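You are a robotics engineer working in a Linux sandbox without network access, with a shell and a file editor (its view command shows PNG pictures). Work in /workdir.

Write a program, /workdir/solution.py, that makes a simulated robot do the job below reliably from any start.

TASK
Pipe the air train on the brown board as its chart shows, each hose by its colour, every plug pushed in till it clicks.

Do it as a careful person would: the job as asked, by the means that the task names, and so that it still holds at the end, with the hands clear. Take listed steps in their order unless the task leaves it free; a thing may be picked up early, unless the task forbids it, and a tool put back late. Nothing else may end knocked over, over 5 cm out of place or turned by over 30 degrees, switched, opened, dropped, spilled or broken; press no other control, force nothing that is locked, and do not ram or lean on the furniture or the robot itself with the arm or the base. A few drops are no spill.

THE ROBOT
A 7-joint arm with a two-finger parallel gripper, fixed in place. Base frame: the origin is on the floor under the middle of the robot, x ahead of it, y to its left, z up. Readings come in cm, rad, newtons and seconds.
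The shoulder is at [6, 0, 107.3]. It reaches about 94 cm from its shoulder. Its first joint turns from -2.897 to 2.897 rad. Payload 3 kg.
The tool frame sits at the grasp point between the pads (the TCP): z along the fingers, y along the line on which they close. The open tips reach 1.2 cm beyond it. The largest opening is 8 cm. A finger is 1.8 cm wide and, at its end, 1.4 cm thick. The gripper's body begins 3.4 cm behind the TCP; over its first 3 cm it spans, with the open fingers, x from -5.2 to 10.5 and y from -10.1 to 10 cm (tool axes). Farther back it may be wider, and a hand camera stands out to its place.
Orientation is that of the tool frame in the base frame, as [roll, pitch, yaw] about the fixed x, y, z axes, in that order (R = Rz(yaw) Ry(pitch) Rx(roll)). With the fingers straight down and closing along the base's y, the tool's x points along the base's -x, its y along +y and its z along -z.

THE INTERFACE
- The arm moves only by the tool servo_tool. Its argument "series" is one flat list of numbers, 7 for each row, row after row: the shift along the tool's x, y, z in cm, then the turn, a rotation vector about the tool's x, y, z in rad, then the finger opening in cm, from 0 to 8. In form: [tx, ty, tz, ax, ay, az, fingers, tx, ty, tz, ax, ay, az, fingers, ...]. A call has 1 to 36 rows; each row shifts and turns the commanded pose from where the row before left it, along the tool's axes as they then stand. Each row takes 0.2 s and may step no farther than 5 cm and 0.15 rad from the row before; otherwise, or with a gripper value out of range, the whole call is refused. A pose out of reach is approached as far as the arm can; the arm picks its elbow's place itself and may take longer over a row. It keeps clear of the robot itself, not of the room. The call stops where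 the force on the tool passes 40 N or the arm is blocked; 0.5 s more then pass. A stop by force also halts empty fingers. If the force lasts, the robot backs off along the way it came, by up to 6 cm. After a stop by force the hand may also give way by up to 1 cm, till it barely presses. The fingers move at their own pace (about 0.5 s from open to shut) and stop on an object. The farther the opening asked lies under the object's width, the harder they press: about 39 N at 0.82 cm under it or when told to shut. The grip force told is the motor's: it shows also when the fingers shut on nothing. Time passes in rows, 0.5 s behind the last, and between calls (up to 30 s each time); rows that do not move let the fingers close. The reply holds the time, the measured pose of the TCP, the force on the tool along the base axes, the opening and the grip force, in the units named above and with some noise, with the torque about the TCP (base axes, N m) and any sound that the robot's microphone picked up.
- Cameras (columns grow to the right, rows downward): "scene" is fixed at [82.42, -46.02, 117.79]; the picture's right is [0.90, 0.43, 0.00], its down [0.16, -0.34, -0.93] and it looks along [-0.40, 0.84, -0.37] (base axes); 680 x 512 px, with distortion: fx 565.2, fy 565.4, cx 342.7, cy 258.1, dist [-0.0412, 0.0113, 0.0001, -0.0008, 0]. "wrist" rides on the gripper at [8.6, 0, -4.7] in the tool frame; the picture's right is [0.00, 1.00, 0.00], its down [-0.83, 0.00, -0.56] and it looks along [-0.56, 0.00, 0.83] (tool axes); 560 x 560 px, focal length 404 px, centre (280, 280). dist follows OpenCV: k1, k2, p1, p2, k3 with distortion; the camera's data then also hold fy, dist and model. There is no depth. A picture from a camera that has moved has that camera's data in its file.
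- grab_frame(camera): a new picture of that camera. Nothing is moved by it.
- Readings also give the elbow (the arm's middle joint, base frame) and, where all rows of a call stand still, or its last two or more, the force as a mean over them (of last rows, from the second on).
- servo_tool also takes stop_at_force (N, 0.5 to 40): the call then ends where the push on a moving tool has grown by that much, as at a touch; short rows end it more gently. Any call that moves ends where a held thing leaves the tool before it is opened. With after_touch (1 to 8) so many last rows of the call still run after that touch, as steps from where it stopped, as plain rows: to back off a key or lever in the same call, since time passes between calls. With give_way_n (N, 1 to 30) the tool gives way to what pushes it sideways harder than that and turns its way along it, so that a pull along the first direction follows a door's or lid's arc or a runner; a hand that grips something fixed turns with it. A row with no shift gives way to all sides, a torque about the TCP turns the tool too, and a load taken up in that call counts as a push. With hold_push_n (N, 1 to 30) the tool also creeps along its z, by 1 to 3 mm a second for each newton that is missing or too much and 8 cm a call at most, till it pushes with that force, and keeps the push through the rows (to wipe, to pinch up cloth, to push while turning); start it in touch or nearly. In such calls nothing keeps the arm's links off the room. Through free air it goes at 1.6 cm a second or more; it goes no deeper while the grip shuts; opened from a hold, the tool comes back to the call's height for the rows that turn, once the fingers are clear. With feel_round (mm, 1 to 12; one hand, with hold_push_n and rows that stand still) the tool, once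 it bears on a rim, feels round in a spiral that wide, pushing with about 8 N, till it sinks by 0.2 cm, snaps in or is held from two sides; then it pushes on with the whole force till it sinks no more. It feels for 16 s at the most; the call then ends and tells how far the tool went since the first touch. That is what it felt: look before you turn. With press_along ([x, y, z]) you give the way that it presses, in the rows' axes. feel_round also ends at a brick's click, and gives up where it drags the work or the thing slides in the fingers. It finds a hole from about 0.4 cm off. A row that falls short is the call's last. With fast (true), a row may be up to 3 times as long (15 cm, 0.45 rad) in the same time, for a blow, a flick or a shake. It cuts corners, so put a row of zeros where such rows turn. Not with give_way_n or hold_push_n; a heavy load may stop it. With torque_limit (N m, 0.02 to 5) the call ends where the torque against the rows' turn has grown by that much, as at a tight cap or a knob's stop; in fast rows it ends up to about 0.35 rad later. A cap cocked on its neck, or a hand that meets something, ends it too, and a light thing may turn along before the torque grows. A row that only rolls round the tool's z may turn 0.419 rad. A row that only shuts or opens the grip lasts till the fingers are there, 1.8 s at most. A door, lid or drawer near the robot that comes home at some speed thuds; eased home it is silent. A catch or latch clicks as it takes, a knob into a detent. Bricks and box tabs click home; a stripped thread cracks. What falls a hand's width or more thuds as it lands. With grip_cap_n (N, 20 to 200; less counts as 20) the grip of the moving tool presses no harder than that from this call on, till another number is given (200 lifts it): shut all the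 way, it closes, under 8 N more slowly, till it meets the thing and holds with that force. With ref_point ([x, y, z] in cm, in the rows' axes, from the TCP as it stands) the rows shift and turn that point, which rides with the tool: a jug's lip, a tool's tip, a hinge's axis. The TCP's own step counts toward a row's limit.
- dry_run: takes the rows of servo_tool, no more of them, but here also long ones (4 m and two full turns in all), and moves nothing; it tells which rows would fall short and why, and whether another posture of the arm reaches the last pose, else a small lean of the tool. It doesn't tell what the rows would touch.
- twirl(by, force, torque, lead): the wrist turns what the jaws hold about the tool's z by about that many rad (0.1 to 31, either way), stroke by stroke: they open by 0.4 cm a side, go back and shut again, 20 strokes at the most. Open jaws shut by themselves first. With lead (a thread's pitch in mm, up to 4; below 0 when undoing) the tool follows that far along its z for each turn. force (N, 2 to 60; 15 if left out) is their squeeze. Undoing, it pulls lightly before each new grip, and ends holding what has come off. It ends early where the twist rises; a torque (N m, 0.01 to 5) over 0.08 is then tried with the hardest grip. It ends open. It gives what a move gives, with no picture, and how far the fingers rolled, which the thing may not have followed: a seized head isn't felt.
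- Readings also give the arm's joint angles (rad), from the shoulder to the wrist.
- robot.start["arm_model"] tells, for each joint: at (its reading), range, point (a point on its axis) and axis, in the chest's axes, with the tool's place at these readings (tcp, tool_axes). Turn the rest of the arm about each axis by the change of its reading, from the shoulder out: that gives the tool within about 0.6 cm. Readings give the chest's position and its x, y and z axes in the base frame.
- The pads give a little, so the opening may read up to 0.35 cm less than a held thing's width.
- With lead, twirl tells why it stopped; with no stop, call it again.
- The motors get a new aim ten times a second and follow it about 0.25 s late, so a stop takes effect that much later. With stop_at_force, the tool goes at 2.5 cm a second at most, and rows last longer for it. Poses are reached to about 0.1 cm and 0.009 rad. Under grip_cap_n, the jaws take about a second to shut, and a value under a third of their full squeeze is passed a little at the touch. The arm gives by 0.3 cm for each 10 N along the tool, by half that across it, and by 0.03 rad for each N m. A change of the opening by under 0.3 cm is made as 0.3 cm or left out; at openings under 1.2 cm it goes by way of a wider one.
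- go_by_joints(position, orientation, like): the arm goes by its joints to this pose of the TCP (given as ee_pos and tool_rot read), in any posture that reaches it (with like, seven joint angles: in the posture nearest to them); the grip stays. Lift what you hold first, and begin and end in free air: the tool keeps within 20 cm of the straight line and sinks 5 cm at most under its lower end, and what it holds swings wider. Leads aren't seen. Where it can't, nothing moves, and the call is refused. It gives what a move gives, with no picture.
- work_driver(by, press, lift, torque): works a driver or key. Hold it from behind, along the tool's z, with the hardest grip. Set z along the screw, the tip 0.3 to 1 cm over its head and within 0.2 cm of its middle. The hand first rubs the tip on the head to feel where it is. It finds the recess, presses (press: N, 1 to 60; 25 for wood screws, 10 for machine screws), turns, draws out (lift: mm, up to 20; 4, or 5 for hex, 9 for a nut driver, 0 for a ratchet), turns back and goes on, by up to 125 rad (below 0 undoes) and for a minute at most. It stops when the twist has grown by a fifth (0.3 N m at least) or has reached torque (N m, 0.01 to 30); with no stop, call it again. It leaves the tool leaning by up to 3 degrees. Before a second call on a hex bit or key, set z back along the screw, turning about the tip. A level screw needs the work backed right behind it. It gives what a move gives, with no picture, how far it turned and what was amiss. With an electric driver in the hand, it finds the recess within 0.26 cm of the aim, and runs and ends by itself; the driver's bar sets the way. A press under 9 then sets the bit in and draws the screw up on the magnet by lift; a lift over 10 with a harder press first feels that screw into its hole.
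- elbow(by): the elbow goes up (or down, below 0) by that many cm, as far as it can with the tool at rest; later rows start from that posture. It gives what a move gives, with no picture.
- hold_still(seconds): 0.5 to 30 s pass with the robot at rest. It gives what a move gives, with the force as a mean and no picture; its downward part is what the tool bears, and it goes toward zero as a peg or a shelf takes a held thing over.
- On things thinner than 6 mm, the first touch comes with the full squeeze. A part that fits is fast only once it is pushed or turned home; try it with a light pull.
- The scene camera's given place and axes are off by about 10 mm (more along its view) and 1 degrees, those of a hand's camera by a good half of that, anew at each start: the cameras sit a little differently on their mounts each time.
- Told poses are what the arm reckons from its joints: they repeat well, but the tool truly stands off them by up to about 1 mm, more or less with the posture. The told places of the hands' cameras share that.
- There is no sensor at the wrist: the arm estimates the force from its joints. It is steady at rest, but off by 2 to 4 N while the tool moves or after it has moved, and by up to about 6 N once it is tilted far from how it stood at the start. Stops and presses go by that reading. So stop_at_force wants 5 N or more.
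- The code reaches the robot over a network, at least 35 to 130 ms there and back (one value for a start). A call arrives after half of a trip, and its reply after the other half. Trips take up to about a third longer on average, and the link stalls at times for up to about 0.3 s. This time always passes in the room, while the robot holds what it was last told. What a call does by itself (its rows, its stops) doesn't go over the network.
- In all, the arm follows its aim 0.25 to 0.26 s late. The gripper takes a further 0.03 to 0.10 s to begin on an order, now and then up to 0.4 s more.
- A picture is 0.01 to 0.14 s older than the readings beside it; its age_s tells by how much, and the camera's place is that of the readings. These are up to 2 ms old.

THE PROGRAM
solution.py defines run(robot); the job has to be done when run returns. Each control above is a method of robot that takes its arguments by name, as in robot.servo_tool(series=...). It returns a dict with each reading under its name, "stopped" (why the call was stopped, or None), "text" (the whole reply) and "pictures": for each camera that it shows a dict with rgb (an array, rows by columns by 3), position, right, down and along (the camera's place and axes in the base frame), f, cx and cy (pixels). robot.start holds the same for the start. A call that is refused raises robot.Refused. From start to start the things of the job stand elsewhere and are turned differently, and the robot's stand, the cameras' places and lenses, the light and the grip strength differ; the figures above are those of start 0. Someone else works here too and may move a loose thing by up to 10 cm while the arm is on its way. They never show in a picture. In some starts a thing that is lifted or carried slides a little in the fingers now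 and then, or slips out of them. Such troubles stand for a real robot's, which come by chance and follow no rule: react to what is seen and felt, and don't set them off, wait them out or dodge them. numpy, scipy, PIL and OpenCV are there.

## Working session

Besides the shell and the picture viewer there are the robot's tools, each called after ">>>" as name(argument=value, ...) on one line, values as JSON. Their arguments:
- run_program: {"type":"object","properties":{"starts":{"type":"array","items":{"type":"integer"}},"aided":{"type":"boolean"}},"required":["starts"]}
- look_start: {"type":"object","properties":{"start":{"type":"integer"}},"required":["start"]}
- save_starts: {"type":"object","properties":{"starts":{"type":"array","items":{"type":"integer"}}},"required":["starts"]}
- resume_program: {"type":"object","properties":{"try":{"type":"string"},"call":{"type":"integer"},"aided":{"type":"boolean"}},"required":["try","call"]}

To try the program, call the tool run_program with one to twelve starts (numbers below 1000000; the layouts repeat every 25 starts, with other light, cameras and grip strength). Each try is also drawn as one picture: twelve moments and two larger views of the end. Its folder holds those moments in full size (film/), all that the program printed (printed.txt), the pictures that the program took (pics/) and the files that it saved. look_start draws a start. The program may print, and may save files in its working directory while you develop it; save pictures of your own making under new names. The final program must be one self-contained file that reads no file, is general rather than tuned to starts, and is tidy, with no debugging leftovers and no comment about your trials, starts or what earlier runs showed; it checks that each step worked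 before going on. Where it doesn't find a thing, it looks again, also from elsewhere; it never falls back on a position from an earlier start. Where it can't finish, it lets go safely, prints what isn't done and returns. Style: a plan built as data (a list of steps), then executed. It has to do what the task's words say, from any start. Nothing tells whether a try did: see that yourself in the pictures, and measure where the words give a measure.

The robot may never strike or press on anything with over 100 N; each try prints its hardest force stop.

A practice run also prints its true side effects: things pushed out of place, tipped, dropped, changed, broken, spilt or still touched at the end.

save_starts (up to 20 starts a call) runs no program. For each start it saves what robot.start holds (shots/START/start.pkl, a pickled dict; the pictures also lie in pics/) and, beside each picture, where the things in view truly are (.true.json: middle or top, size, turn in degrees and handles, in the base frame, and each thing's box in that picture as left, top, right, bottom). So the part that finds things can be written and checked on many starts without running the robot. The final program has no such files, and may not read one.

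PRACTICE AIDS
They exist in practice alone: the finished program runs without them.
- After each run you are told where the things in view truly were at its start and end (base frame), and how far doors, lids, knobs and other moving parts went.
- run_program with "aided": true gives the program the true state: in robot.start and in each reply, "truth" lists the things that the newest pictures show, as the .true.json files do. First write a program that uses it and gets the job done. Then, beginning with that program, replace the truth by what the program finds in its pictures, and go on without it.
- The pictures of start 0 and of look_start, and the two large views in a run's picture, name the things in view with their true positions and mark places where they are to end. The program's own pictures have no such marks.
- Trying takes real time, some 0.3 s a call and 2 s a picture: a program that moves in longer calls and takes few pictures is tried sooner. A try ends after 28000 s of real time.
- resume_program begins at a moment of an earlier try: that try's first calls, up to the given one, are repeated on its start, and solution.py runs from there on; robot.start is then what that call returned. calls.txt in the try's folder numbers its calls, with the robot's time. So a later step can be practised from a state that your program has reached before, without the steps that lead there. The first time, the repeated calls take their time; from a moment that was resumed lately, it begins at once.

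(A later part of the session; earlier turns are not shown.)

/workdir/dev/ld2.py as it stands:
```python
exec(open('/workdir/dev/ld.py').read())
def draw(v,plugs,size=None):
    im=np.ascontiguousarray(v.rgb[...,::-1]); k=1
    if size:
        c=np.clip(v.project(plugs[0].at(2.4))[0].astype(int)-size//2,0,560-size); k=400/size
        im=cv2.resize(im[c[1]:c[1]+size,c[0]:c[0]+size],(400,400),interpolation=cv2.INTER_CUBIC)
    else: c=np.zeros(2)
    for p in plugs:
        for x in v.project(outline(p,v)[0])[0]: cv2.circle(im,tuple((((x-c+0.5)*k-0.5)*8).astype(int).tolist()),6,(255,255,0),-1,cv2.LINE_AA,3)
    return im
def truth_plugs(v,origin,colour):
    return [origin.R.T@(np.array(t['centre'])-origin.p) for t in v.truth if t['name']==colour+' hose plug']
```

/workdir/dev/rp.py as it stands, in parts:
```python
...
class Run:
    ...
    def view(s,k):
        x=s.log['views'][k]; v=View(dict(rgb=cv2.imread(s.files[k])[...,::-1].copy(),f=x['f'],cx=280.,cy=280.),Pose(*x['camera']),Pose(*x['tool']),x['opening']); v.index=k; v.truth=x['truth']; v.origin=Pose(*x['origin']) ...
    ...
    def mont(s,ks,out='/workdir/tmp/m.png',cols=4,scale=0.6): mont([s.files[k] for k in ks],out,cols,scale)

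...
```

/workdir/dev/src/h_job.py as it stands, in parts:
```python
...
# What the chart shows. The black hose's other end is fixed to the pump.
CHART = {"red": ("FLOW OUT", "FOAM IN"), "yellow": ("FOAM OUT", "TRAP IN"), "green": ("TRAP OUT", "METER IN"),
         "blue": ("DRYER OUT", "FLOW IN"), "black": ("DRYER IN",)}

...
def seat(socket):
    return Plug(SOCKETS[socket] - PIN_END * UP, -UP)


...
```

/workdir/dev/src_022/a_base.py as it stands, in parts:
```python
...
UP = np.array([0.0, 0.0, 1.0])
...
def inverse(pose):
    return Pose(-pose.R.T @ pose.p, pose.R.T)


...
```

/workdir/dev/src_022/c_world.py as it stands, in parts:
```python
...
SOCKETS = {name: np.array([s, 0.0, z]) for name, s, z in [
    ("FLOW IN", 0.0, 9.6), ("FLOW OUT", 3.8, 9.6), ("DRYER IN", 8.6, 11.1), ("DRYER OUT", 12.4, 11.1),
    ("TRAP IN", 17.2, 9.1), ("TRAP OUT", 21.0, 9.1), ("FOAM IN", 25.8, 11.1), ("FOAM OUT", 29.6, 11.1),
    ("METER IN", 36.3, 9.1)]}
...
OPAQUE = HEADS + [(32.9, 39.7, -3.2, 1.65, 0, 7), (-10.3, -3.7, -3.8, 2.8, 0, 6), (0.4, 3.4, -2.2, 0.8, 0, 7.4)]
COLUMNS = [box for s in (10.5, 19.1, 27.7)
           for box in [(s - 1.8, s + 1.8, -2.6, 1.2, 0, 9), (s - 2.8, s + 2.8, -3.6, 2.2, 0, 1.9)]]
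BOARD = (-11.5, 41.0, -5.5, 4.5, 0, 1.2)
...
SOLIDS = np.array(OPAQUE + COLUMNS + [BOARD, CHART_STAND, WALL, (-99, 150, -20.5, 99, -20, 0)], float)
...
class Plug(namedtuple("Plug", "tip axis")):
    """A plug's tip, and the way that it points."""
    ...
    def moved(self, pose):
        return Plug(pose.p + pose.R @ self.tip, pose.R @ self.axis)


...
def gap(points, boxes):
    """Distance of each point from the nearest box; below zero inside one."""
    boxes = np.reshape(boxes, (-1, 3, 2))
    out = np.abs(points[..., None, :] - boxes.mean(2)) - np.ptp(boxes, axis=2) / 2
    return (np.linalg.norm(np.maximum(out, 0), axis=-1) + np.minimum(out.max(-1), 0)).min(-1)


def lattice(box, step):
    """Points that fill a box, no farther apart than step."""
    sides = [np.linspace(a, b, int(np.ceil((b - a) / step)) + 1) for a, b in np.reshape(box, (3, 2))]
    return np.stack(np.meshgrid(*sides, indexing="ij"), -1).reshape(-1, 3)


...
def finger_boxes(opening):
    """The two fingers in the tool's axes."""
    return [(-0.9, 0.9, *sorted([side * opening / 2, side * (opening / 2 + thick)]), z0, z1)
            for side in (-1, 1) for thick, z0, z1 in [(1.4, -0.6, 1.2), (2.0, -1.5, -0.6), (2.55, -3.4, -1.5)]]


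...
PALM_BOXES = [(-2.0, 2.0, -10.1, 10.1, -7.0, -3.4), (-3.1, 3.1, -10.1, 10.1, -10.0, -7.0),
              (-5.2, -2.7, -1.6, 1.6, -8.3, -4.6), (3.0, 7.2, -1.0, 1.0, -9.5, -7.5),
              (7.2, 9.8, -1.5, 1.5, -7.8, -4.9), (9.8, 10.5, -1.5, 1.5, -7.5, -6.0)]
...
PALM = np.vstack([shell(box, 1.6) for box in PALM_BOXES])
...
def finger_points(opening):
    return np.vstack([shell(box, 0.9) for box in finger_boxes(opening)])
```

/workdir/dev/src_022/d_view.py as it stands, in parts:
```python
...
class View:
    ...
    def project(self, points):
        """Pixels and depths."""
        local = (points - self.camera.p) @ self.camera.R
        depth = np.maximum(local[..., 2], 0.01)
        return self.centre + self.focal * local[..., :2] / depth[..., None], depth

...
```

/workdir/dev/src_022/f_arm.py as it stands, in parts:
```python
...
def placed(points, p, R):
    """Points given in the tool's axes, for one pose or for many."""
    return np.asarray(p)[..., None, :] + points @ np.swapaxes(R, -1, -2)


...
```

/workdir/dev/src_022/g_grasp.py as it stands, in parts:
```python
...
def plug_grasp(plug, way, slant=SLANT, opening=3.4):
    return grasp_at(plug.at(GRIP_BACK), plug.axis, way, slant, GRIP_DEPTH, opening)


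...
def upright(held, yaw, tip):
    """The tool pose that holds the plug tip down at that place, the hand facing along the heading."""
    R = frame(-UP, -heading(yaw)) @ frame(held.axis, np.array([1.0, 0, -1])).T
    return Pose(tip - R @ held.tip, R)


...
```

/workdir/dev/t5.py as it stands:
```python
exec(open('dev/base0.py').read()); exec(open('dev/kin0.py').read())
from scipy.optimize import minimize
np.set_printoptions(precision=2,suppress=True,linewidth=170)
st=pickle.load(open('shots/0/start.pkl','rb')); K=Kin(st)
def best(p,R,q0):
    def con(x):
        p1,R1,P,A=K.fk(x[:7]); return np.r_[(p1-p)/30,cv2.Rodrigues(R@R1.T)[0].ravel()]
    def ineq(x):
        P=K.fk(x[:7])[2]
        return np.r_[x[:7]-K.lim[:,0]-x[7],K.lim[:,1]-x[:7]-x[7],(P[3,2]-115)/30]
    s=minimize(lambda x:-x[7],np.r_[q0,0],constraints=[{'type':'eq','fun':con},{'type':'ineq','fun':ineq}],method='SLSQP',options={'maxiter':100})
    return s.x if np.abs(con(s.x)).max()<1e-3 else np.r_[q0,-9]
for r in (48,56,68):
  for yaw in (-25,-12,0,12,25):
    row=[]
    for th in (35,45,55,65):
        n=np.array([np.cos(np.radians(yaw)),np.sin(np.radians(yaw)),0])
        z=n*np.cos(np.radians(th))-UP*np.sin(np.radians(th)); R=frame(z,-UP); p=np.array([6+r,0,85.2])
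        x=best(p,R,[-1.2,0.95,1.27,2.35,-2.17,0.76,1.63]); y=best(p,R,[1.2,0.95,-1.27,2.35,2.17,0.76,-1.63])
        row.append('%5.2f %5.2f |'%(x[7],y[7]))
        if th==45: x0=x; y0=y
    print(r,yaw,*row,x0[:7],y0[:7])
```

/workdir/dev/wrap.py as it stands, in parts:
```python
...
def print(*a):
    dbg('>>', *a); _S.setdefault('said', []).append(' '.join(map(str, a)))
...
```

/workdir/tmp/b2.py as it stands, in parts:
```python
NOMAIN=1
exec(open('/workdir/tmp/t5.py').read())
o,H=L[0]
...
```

```bash
cd /workdir; cat > tmp/b3.py <<'E'
NOMAIN=1
exec(open('/workdir/tmp/t5.py').read())
hand=np.vstack([PALM, finger_points(2.0)])
def rep(socket,yaws,others):
  for slant in (40,45,54):
    g=plug_grasp(Plug(np.array([0,0,20.]),np.array([1.,0,0])),-UP,np.radians(slant)); held=Plug(np.array([0,0,20.]),np.array([1.,0,0])).moved(inverse(g.pose))
    for yaw in yaws:
        pose=upright(held,np.radians(yaw),seat(socket).tip); P=placed(hand,*pose)
        s='%s sl %d yaw %3d solids %.1f'%(socket,slant,yaw,gap(P,SOLIDS).min())
        for o in others:
            x,_,z=SOCKETS[o]
            hs=np.arange(0,14,0.5); loc=(np.c_[np.full(len(hs),x),0*hs,z+hs]-pose.p)@pose.R
            gp=gap(loc,PALM_BOXES+finger_boxes(2.0))
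            t=hs[gp<0.32]
            s+=' | %s %s'%(o,'%.1f..%.1f deep %.1f'%(t.min(),t.max(),0.32-gp.min()) if len(t) else '-')
        print(s)
rep('DRYER OUT',(30,40,50,60),['TRAP IN','TRAP OUT','FOAM IN','FLOW OUT'])
rep('FOAM OUT',(-20,-30,-40,-50),['FOAM IN'])
rep('METER IN',(-20,-30,-40,-50),['FOAM OUT','FOAM IN'])
E
python tmp/b3.py
```

```text
DRYER OUT sl 40 yaw  30 solids 0.5 | TRAP IN 7.0..8.0 deep 0.4 | TRAP OUT 5.0..11.0 deep 1.8 | FOAM IN - | FLOW OUT -
DRYER OUT sl 40 yaw  40 solids 0.5 | TRAP IN 4.5..8.5 deep 0.9 | TRAP OUT 5.0..12.0 deep 1.6 | FOAM IN 4.5..8.5 deep 0.2 | FLOW OUT -
DRYER OUT sl 40 yaw  50 solids 0.5 | TRAP IN 5.0..9.0 deep 1.4 | TRAP OUT 6.0..13.0 deep 1.7 | FOAM IN 5.5..6.5 deep 0.5 | FLOW OUT -
DRYER OUT sl 40 yaw  60 solids -0.7 | TRAP IN 5.0..11.0 deep 1.7 | TRAP OUT 6.5..12.0 deep 1.7 | FOAM IN - | FLOW OUT -
DRYER OUT sl 45 yaw  30 solids 0.5 | TRAP IN 7.0..8.5 deep 0.6 | TRAP OUT 5.0..12.0 deep 1.9 | FOAM IN - | FLOW OUT -
DRYER OUT sl 45 yaw  40 solids 0.5 | TRAP IN 4.5..9.0 deep 1.0 | TRAP OUT 5.5..13.0 deep 1.6 | FOAM IN 5.0..8.5 deep 0.2 | FLOW OUT -
DRYER OUT sl 45 yaw  50 solids 0.4 | TRAP IN 5.5..11.5 deep 1.5 | TRAP OUT 6.5..12.5 deep 1.7 | FOAM IN 7.0..7.0 deep 0.1 | FLOW OUT -
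DRYER OUT sl 45 yaw  60 solids -0.8 | TRAP IN 5.0..12.0 deep 1.8 | TRAP OUT 7.0..11.5 deep 1.7 | FOAM IN - | FLOW OUT -
DRYER OUT sl 54 yaw  30 solids 0.5 | TRAP IN 7.0..11.5 deep 1.1 | TRAP OUT 5.5..13.5 deep 1.9 | FOAM IN - | FLOW OUT -
DRYER OUT sl 54 yaw  40 solids 0.5 | TRAP IN 5.0..12.5 deep 1.5 | TRAP OUT 6.5..13.0 deep 1.8 | FOAM IN 7.0..9.0 deep 0.2 | FLOW OUT -
DRYER OUT sl 54 yaw  50 solids 0.1 | TRAP IN 6.0..13.5 deep 1.9 | TRAP OUT 8.0..12.5 deep 1.6 | FOAM IN - | FLOW OUT -
DRYER OUT sl 54 yaw  60 solids -1.1 | TRAP IN 5.5..13.5 deep 2.0 | TRAP OUT 7.5..11.5 deep 1.5 | FOAM IN - | FLOW OUT -
FOAM OUT sl 40 yaw -20 solids 0.5 | FOAM IN 3.5..3.5 deep 0.2
FOAM OUT sl 40 yaw -30 solids 0.5 | FOAM IN 2.0..5.5 deep 0.6
FOAM OUT sl 40 yaw -40 solids 0.5 | FOAM IN 2.0..6.0 deep 1.0
FOAM OUT sl 40 yaw -50 solids 0.5 | FOAM IN 2.5..6.5 deep 1.1
FOAM OUT sl 45 yaw -20 solids 0.5 | FOAM IN 3.5..4.0 deep 0.2
FOAM OUT sl 45 yaw -30 solids 0.5 | FOAM IN 2.0..6.0 deep 0.6
FOAM OUT sl 45 yaw -40 solids 0.5 | FOAM IN 2.0..6.5 deep 1.0
FOAM OUT sl 45 yaw -50 solids 0.4 | FOAM IN 2.5..7.0 deep 0.9
FOAM OUT sl 54 yaw -20 solids 0.5 | FOAM IN 3.5..6.5 deep 0.3
FOAM OUT sl 54 yaw -30 solids 0.5 | FOAM IN 2.0..7.0 deep 0.8
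FOAM OUT sl 54 yaw -40 solids 0.5 | FOAM IN 2.5..9.5 deep 1.1
FOAM OUT sl 54 yaw -50 solids 0.1 | FOAM IN 3.0..10.5 deep 1.4
METER IN sl 40 yaw -20 solids 0.5 | FOAM OUT 3.5..4.0 deep 0.3 | FOAM IN 1.5..5.0 deep 0.6
METER IN sl 40 yaw -30 solids 0.5 | FOAM OUT 2.0..5.0 deep 1.1 | FOAM IN 1.0..8.0 deep 1.3
METER IN sl 40 yaw -40 solids 0.5 | FOAM OUT 1.0..7.0 deep 1.8 | FOAM IN 2.0..8.5 deep 1.7
METER IN sl 40 yaw -50 solids 0.5 | FOAM OUT 1.0..8.0 deep 1.9 | FOAM IN 2.0..7.0 deep 1.8
METER IN sl 45 yaw -20 solids 0.5 | FOAM OUT 3.0..4.5 deep 0.5 | FOAM IN 2.0..7.5 deep 0.6
METER IN sl 45 yaw -30 solids 0.5 | FOAM OUT 2.0..7.0 deep 1.2 | FOAM IN 1.5..9.0 deep 1.3
METER IN sl 45 yaw -40 solids 0.5 | FOAM OUT 1.0..8.0 deep 1.9 | FOAM IN 3.0..8.5 deep 1.8
METER IN sl 45 yaw -50 solids 0.4 | FOAM OUT 1.0..9.0 deep 1.8 | FOAM IN 2.5..7.0 deep 1.7
METER IN sl 54 yaw -20 solids 0.5 | FOAM OUT 3.0..7.5 deep 1.0 | FOAM IN 2.0..9.5 deep 0.6
METER IN sl 54 yaw -30 solids 0.5 | FOAM OUT 2.0..9.0 deep 1.7 | FOAM IN 2.5..9.5 deep 1.3
METER IN sl 54 yaw -40 solids 0.5 | FOAM OUT 1.5..10.0 deep 1.9 | FOAM IN 4.0..8.0 deep 1.7
METER IN sl 54 yaw -50 solids 0.1 | FOAM OUT 2.0..9.5 deep 1.7 | FOAM IN 4.5..7.0 deep 1.2
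```

```bash
cd /workdir; ls runs/022_start4; sed -n '98,104p' runs/022_start4/calls.txt | cut -c1-400; sed -n '485,490p' runs/022_start10/calls.txt | cut -c1-400; cat > tmp/v1.py <<'E'
exec(open('/workdir/dev/rp.py').read())
R=Run('022_start10'); R.mont([84,85,86,87,121,122,123,129],cols=4,scale=0.6)
E
python tmp/v1.py
```

```text
calls.txt
dbg.txt
film
film.png
log.pkl
pics
printed.txt
solution.py
98 161.4 s go_by_joints
99 162.6 s hold_still
100 162.7 s grab_frame
101 165.3 s servo_tool
102 167.4 s servo_tool
103 168.4 s servo_tool
104 170.2 s servo_tool
485 694.2 s hold_still
486 694.2 s grab_frame
487 696.6 s servo_tool
488 698.4 s servo_tool
489 699.1 s servo_tool
490 700.8 s servo_tool
```

View /workdir/tmp/m.png

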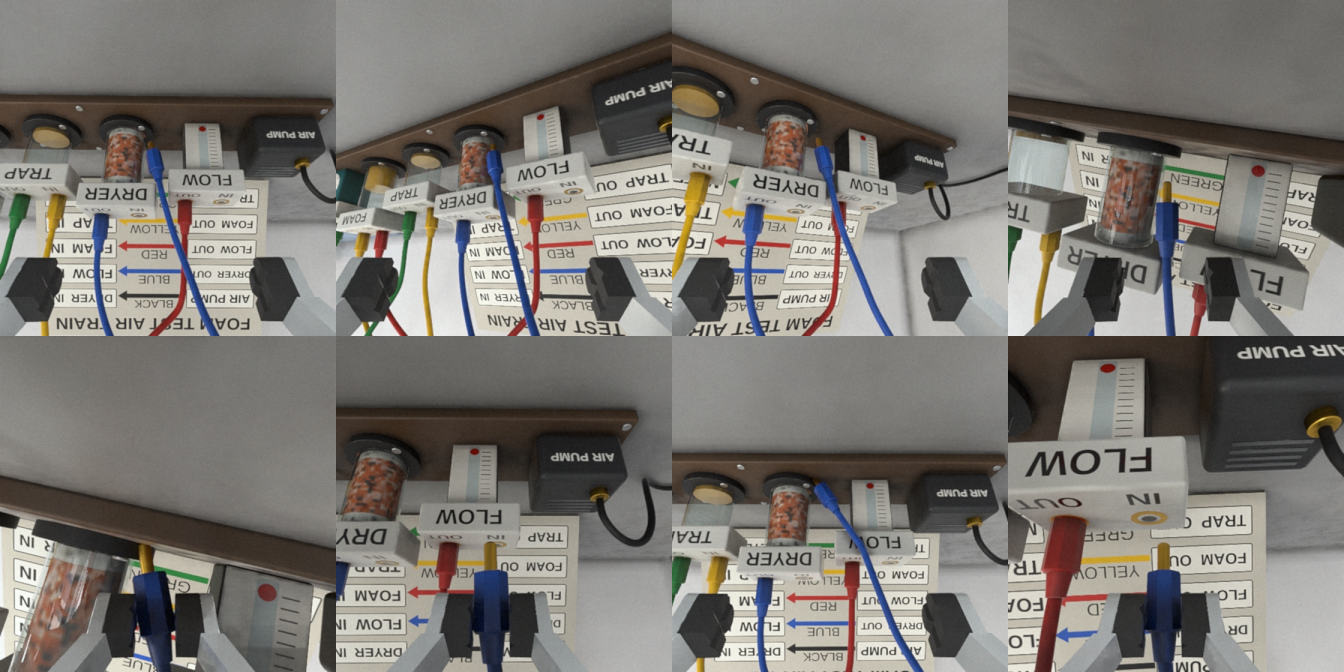

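```bash
cd /workdir; cat > tmp/v2.py <<'E'
exec(open('/workdir/dev/rp.py').read())
def draw(v,boxes,scale=1.2):
    im=cv2.resize(v.rgb[...,::-1].copy(),None,fx=scale,fy=scale,interpolation=cv2.INTER_CUBIC)
    for b in boxes:
        c=lattice(b,999)
        for i,j in combinations(range(len(c)),2):
            if (np.abs(c[i]-c[j])>1e-6).sum()==1:
                uv,d=v.project(np.linspace(c[i],c[j],40)); uv=(uv[d>3]+0.5)*scale-0.5
                if len(uv)>1: cv2.polylines(im,[np.round(uv).astype(np.int32)],False,(0,255,0),1)
    return im
if __name__=='__main__':
    R=Run('022_start4'); R2=Run('022_start10')
    a=draw(R.view(24),[BOARD]+OPAQUE); b=draw(R2.view(87),[BOARD]+OPAQUE+COLUMNS)
    cv2.imwrite('/workdir/tmp/m.png',np.hstack([a,b]))
    R.mont([15,16,63,64,65,92,93,94],out='/workdir/tmp/m2.png',cols=4,scale=0.6)
E
python tmp/v2.py
```

```text
(no output)
```

View /workdir/tmp/m.png

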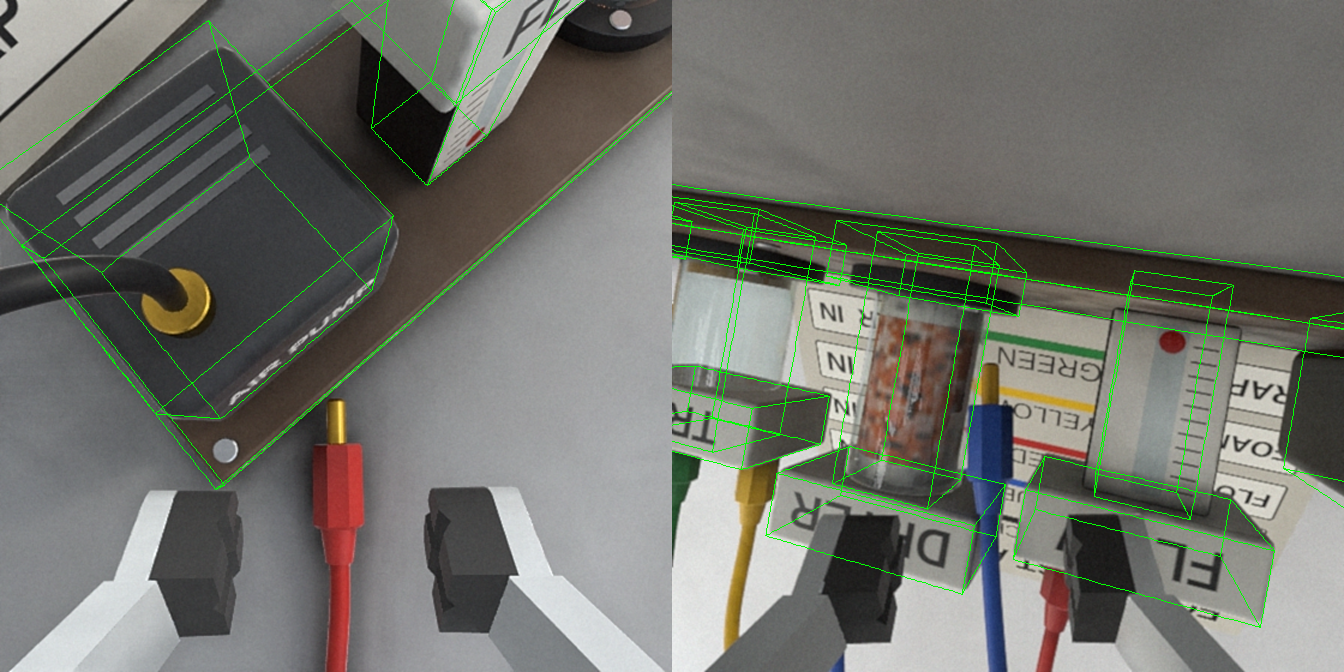

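View /workdir/tmp/m2.png

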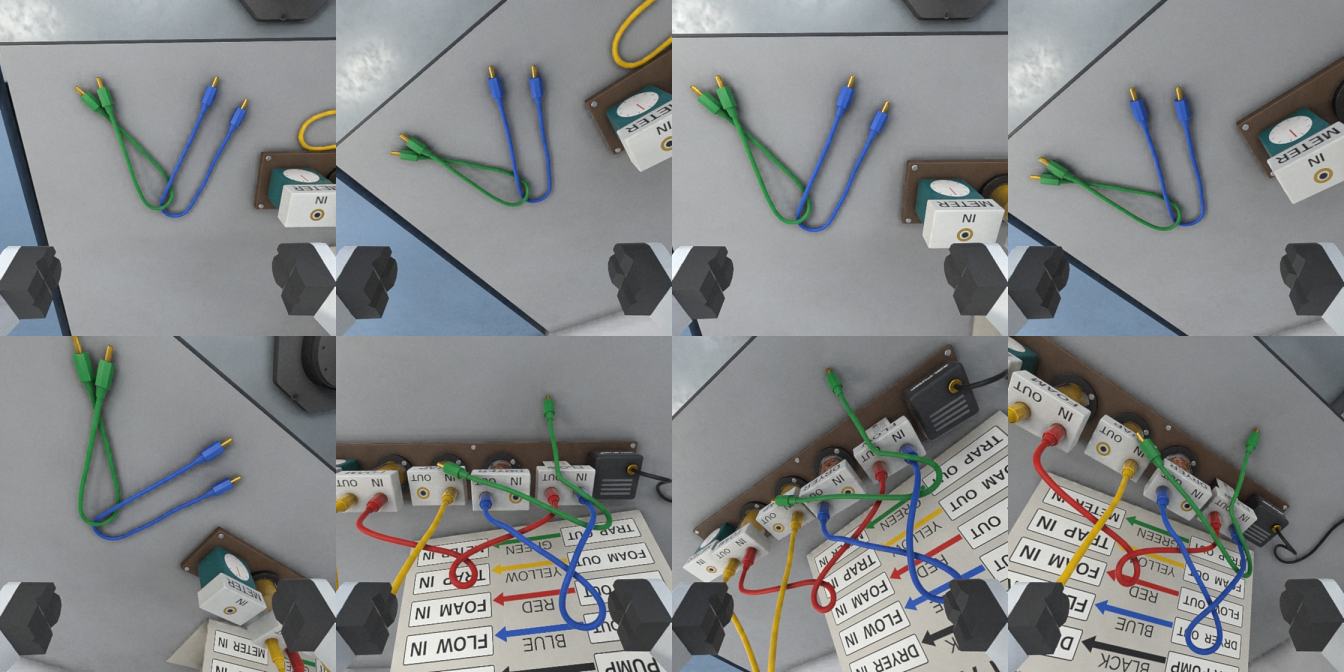

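```bash
cd /workdir; cat > tmp/v3.py <<'E'
__name__='x'
exec(open('/workdir/tmp/v2.py').read())
R=Run('022_start4'); R2=Run('022_start10')
B=[(0.0,3.8,-2.3,1.5,1.2,7.4),(-10.4,-3.5,-3.9,2.9,1.2,6)]
ims=[draw(R.view(24),B,0.9),draw(R2.view(87),B,0.9),draw(R2.view(129),B,0.9)]
cv2.imwrite('/workdir/tmp/m.png',np.hstack(ims))
E
python tmp/v3.py; cat tmp/a10.py | head -40
```

```text
exec(open('/workdir/dev/rp.py').read())
np.set_printoptions(precision=2,suppress=True,linewidth=200)
from scipy.optimize import minimize
K=Kinematics(pickle.load(open('/workdir/shots/12/start.pkl','rb')),SAME)
rows,F=pickle.load(open('/workdir/tmp/ref.pkl','rb'))
Q=[];Y=[]
for l in open('/workdir/runs/023_start12/dbg.txt'):
    s=l[:6]; q=np.array(l[8:-2].split(),float); q4=q[3]
    for c,v in zip(s,(q4-0.35,q4-0.2,q4-0.1,q4-0.05,q4,min(q4+0.07,2.99))):
        q=q.copy(); q[3]=v
        if c in '.x': Q.append(q); Y.append(c=='.')
n0=len(Q)
for r in rows:
    if r[3] and r[2][3]>2.6: Q.append(r[2]); Y.append(True)
Q=np.array(Q);Y=np.array(Y); p,R,P,A=K.forward(Q)
def dist(x,P,A):
    c=P[:,5]+x[0]*A[:,5]+x[1]*A[:,4]; s=P[:,1]+x[2]*A[:,1]+x[3]*A[:,2]; return np.linalg.norm(c-s,axis=1)
def loss(x): d=dist(x,P,A)-x[4]; return np.logaddexp(0,-np.where(Y,1,-1)*d*3).sum()
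best=min((minimize(loss,[7,0,a,0,18],method='Nelder-Mead',options=dict(maxiter=3000)) for a in (-5,0,5)),key=lambda r:r.fun); x=best.x; print(x,best.fun)
for x in (x,np.round(x)):
  d=dist(x,P,A); print(x,'accepted lowest',np.sort(d[Y])[:12],'\nrefused highest',np.sort(d[~Y])[::-1][:12])
print('rest:')
for run,q0,q,ok in rows:
    if ok: continue
    p,R,P,A=K.forward(np.linspace(q0,q,21)); d=dist(x,P,A)
    if d.min()>x[4]+0.7:
        line=np.linspace(p[0],p[-1],21); print(run,q0,q,'d %.1f sink %.1f dev %.1f'%(d.min(),min(p[0,2],p[-1,2])-p[:,2].min(),np.linalg.norm(p-line,axis=1).max()),'elbow',P[-1,3].round())
```

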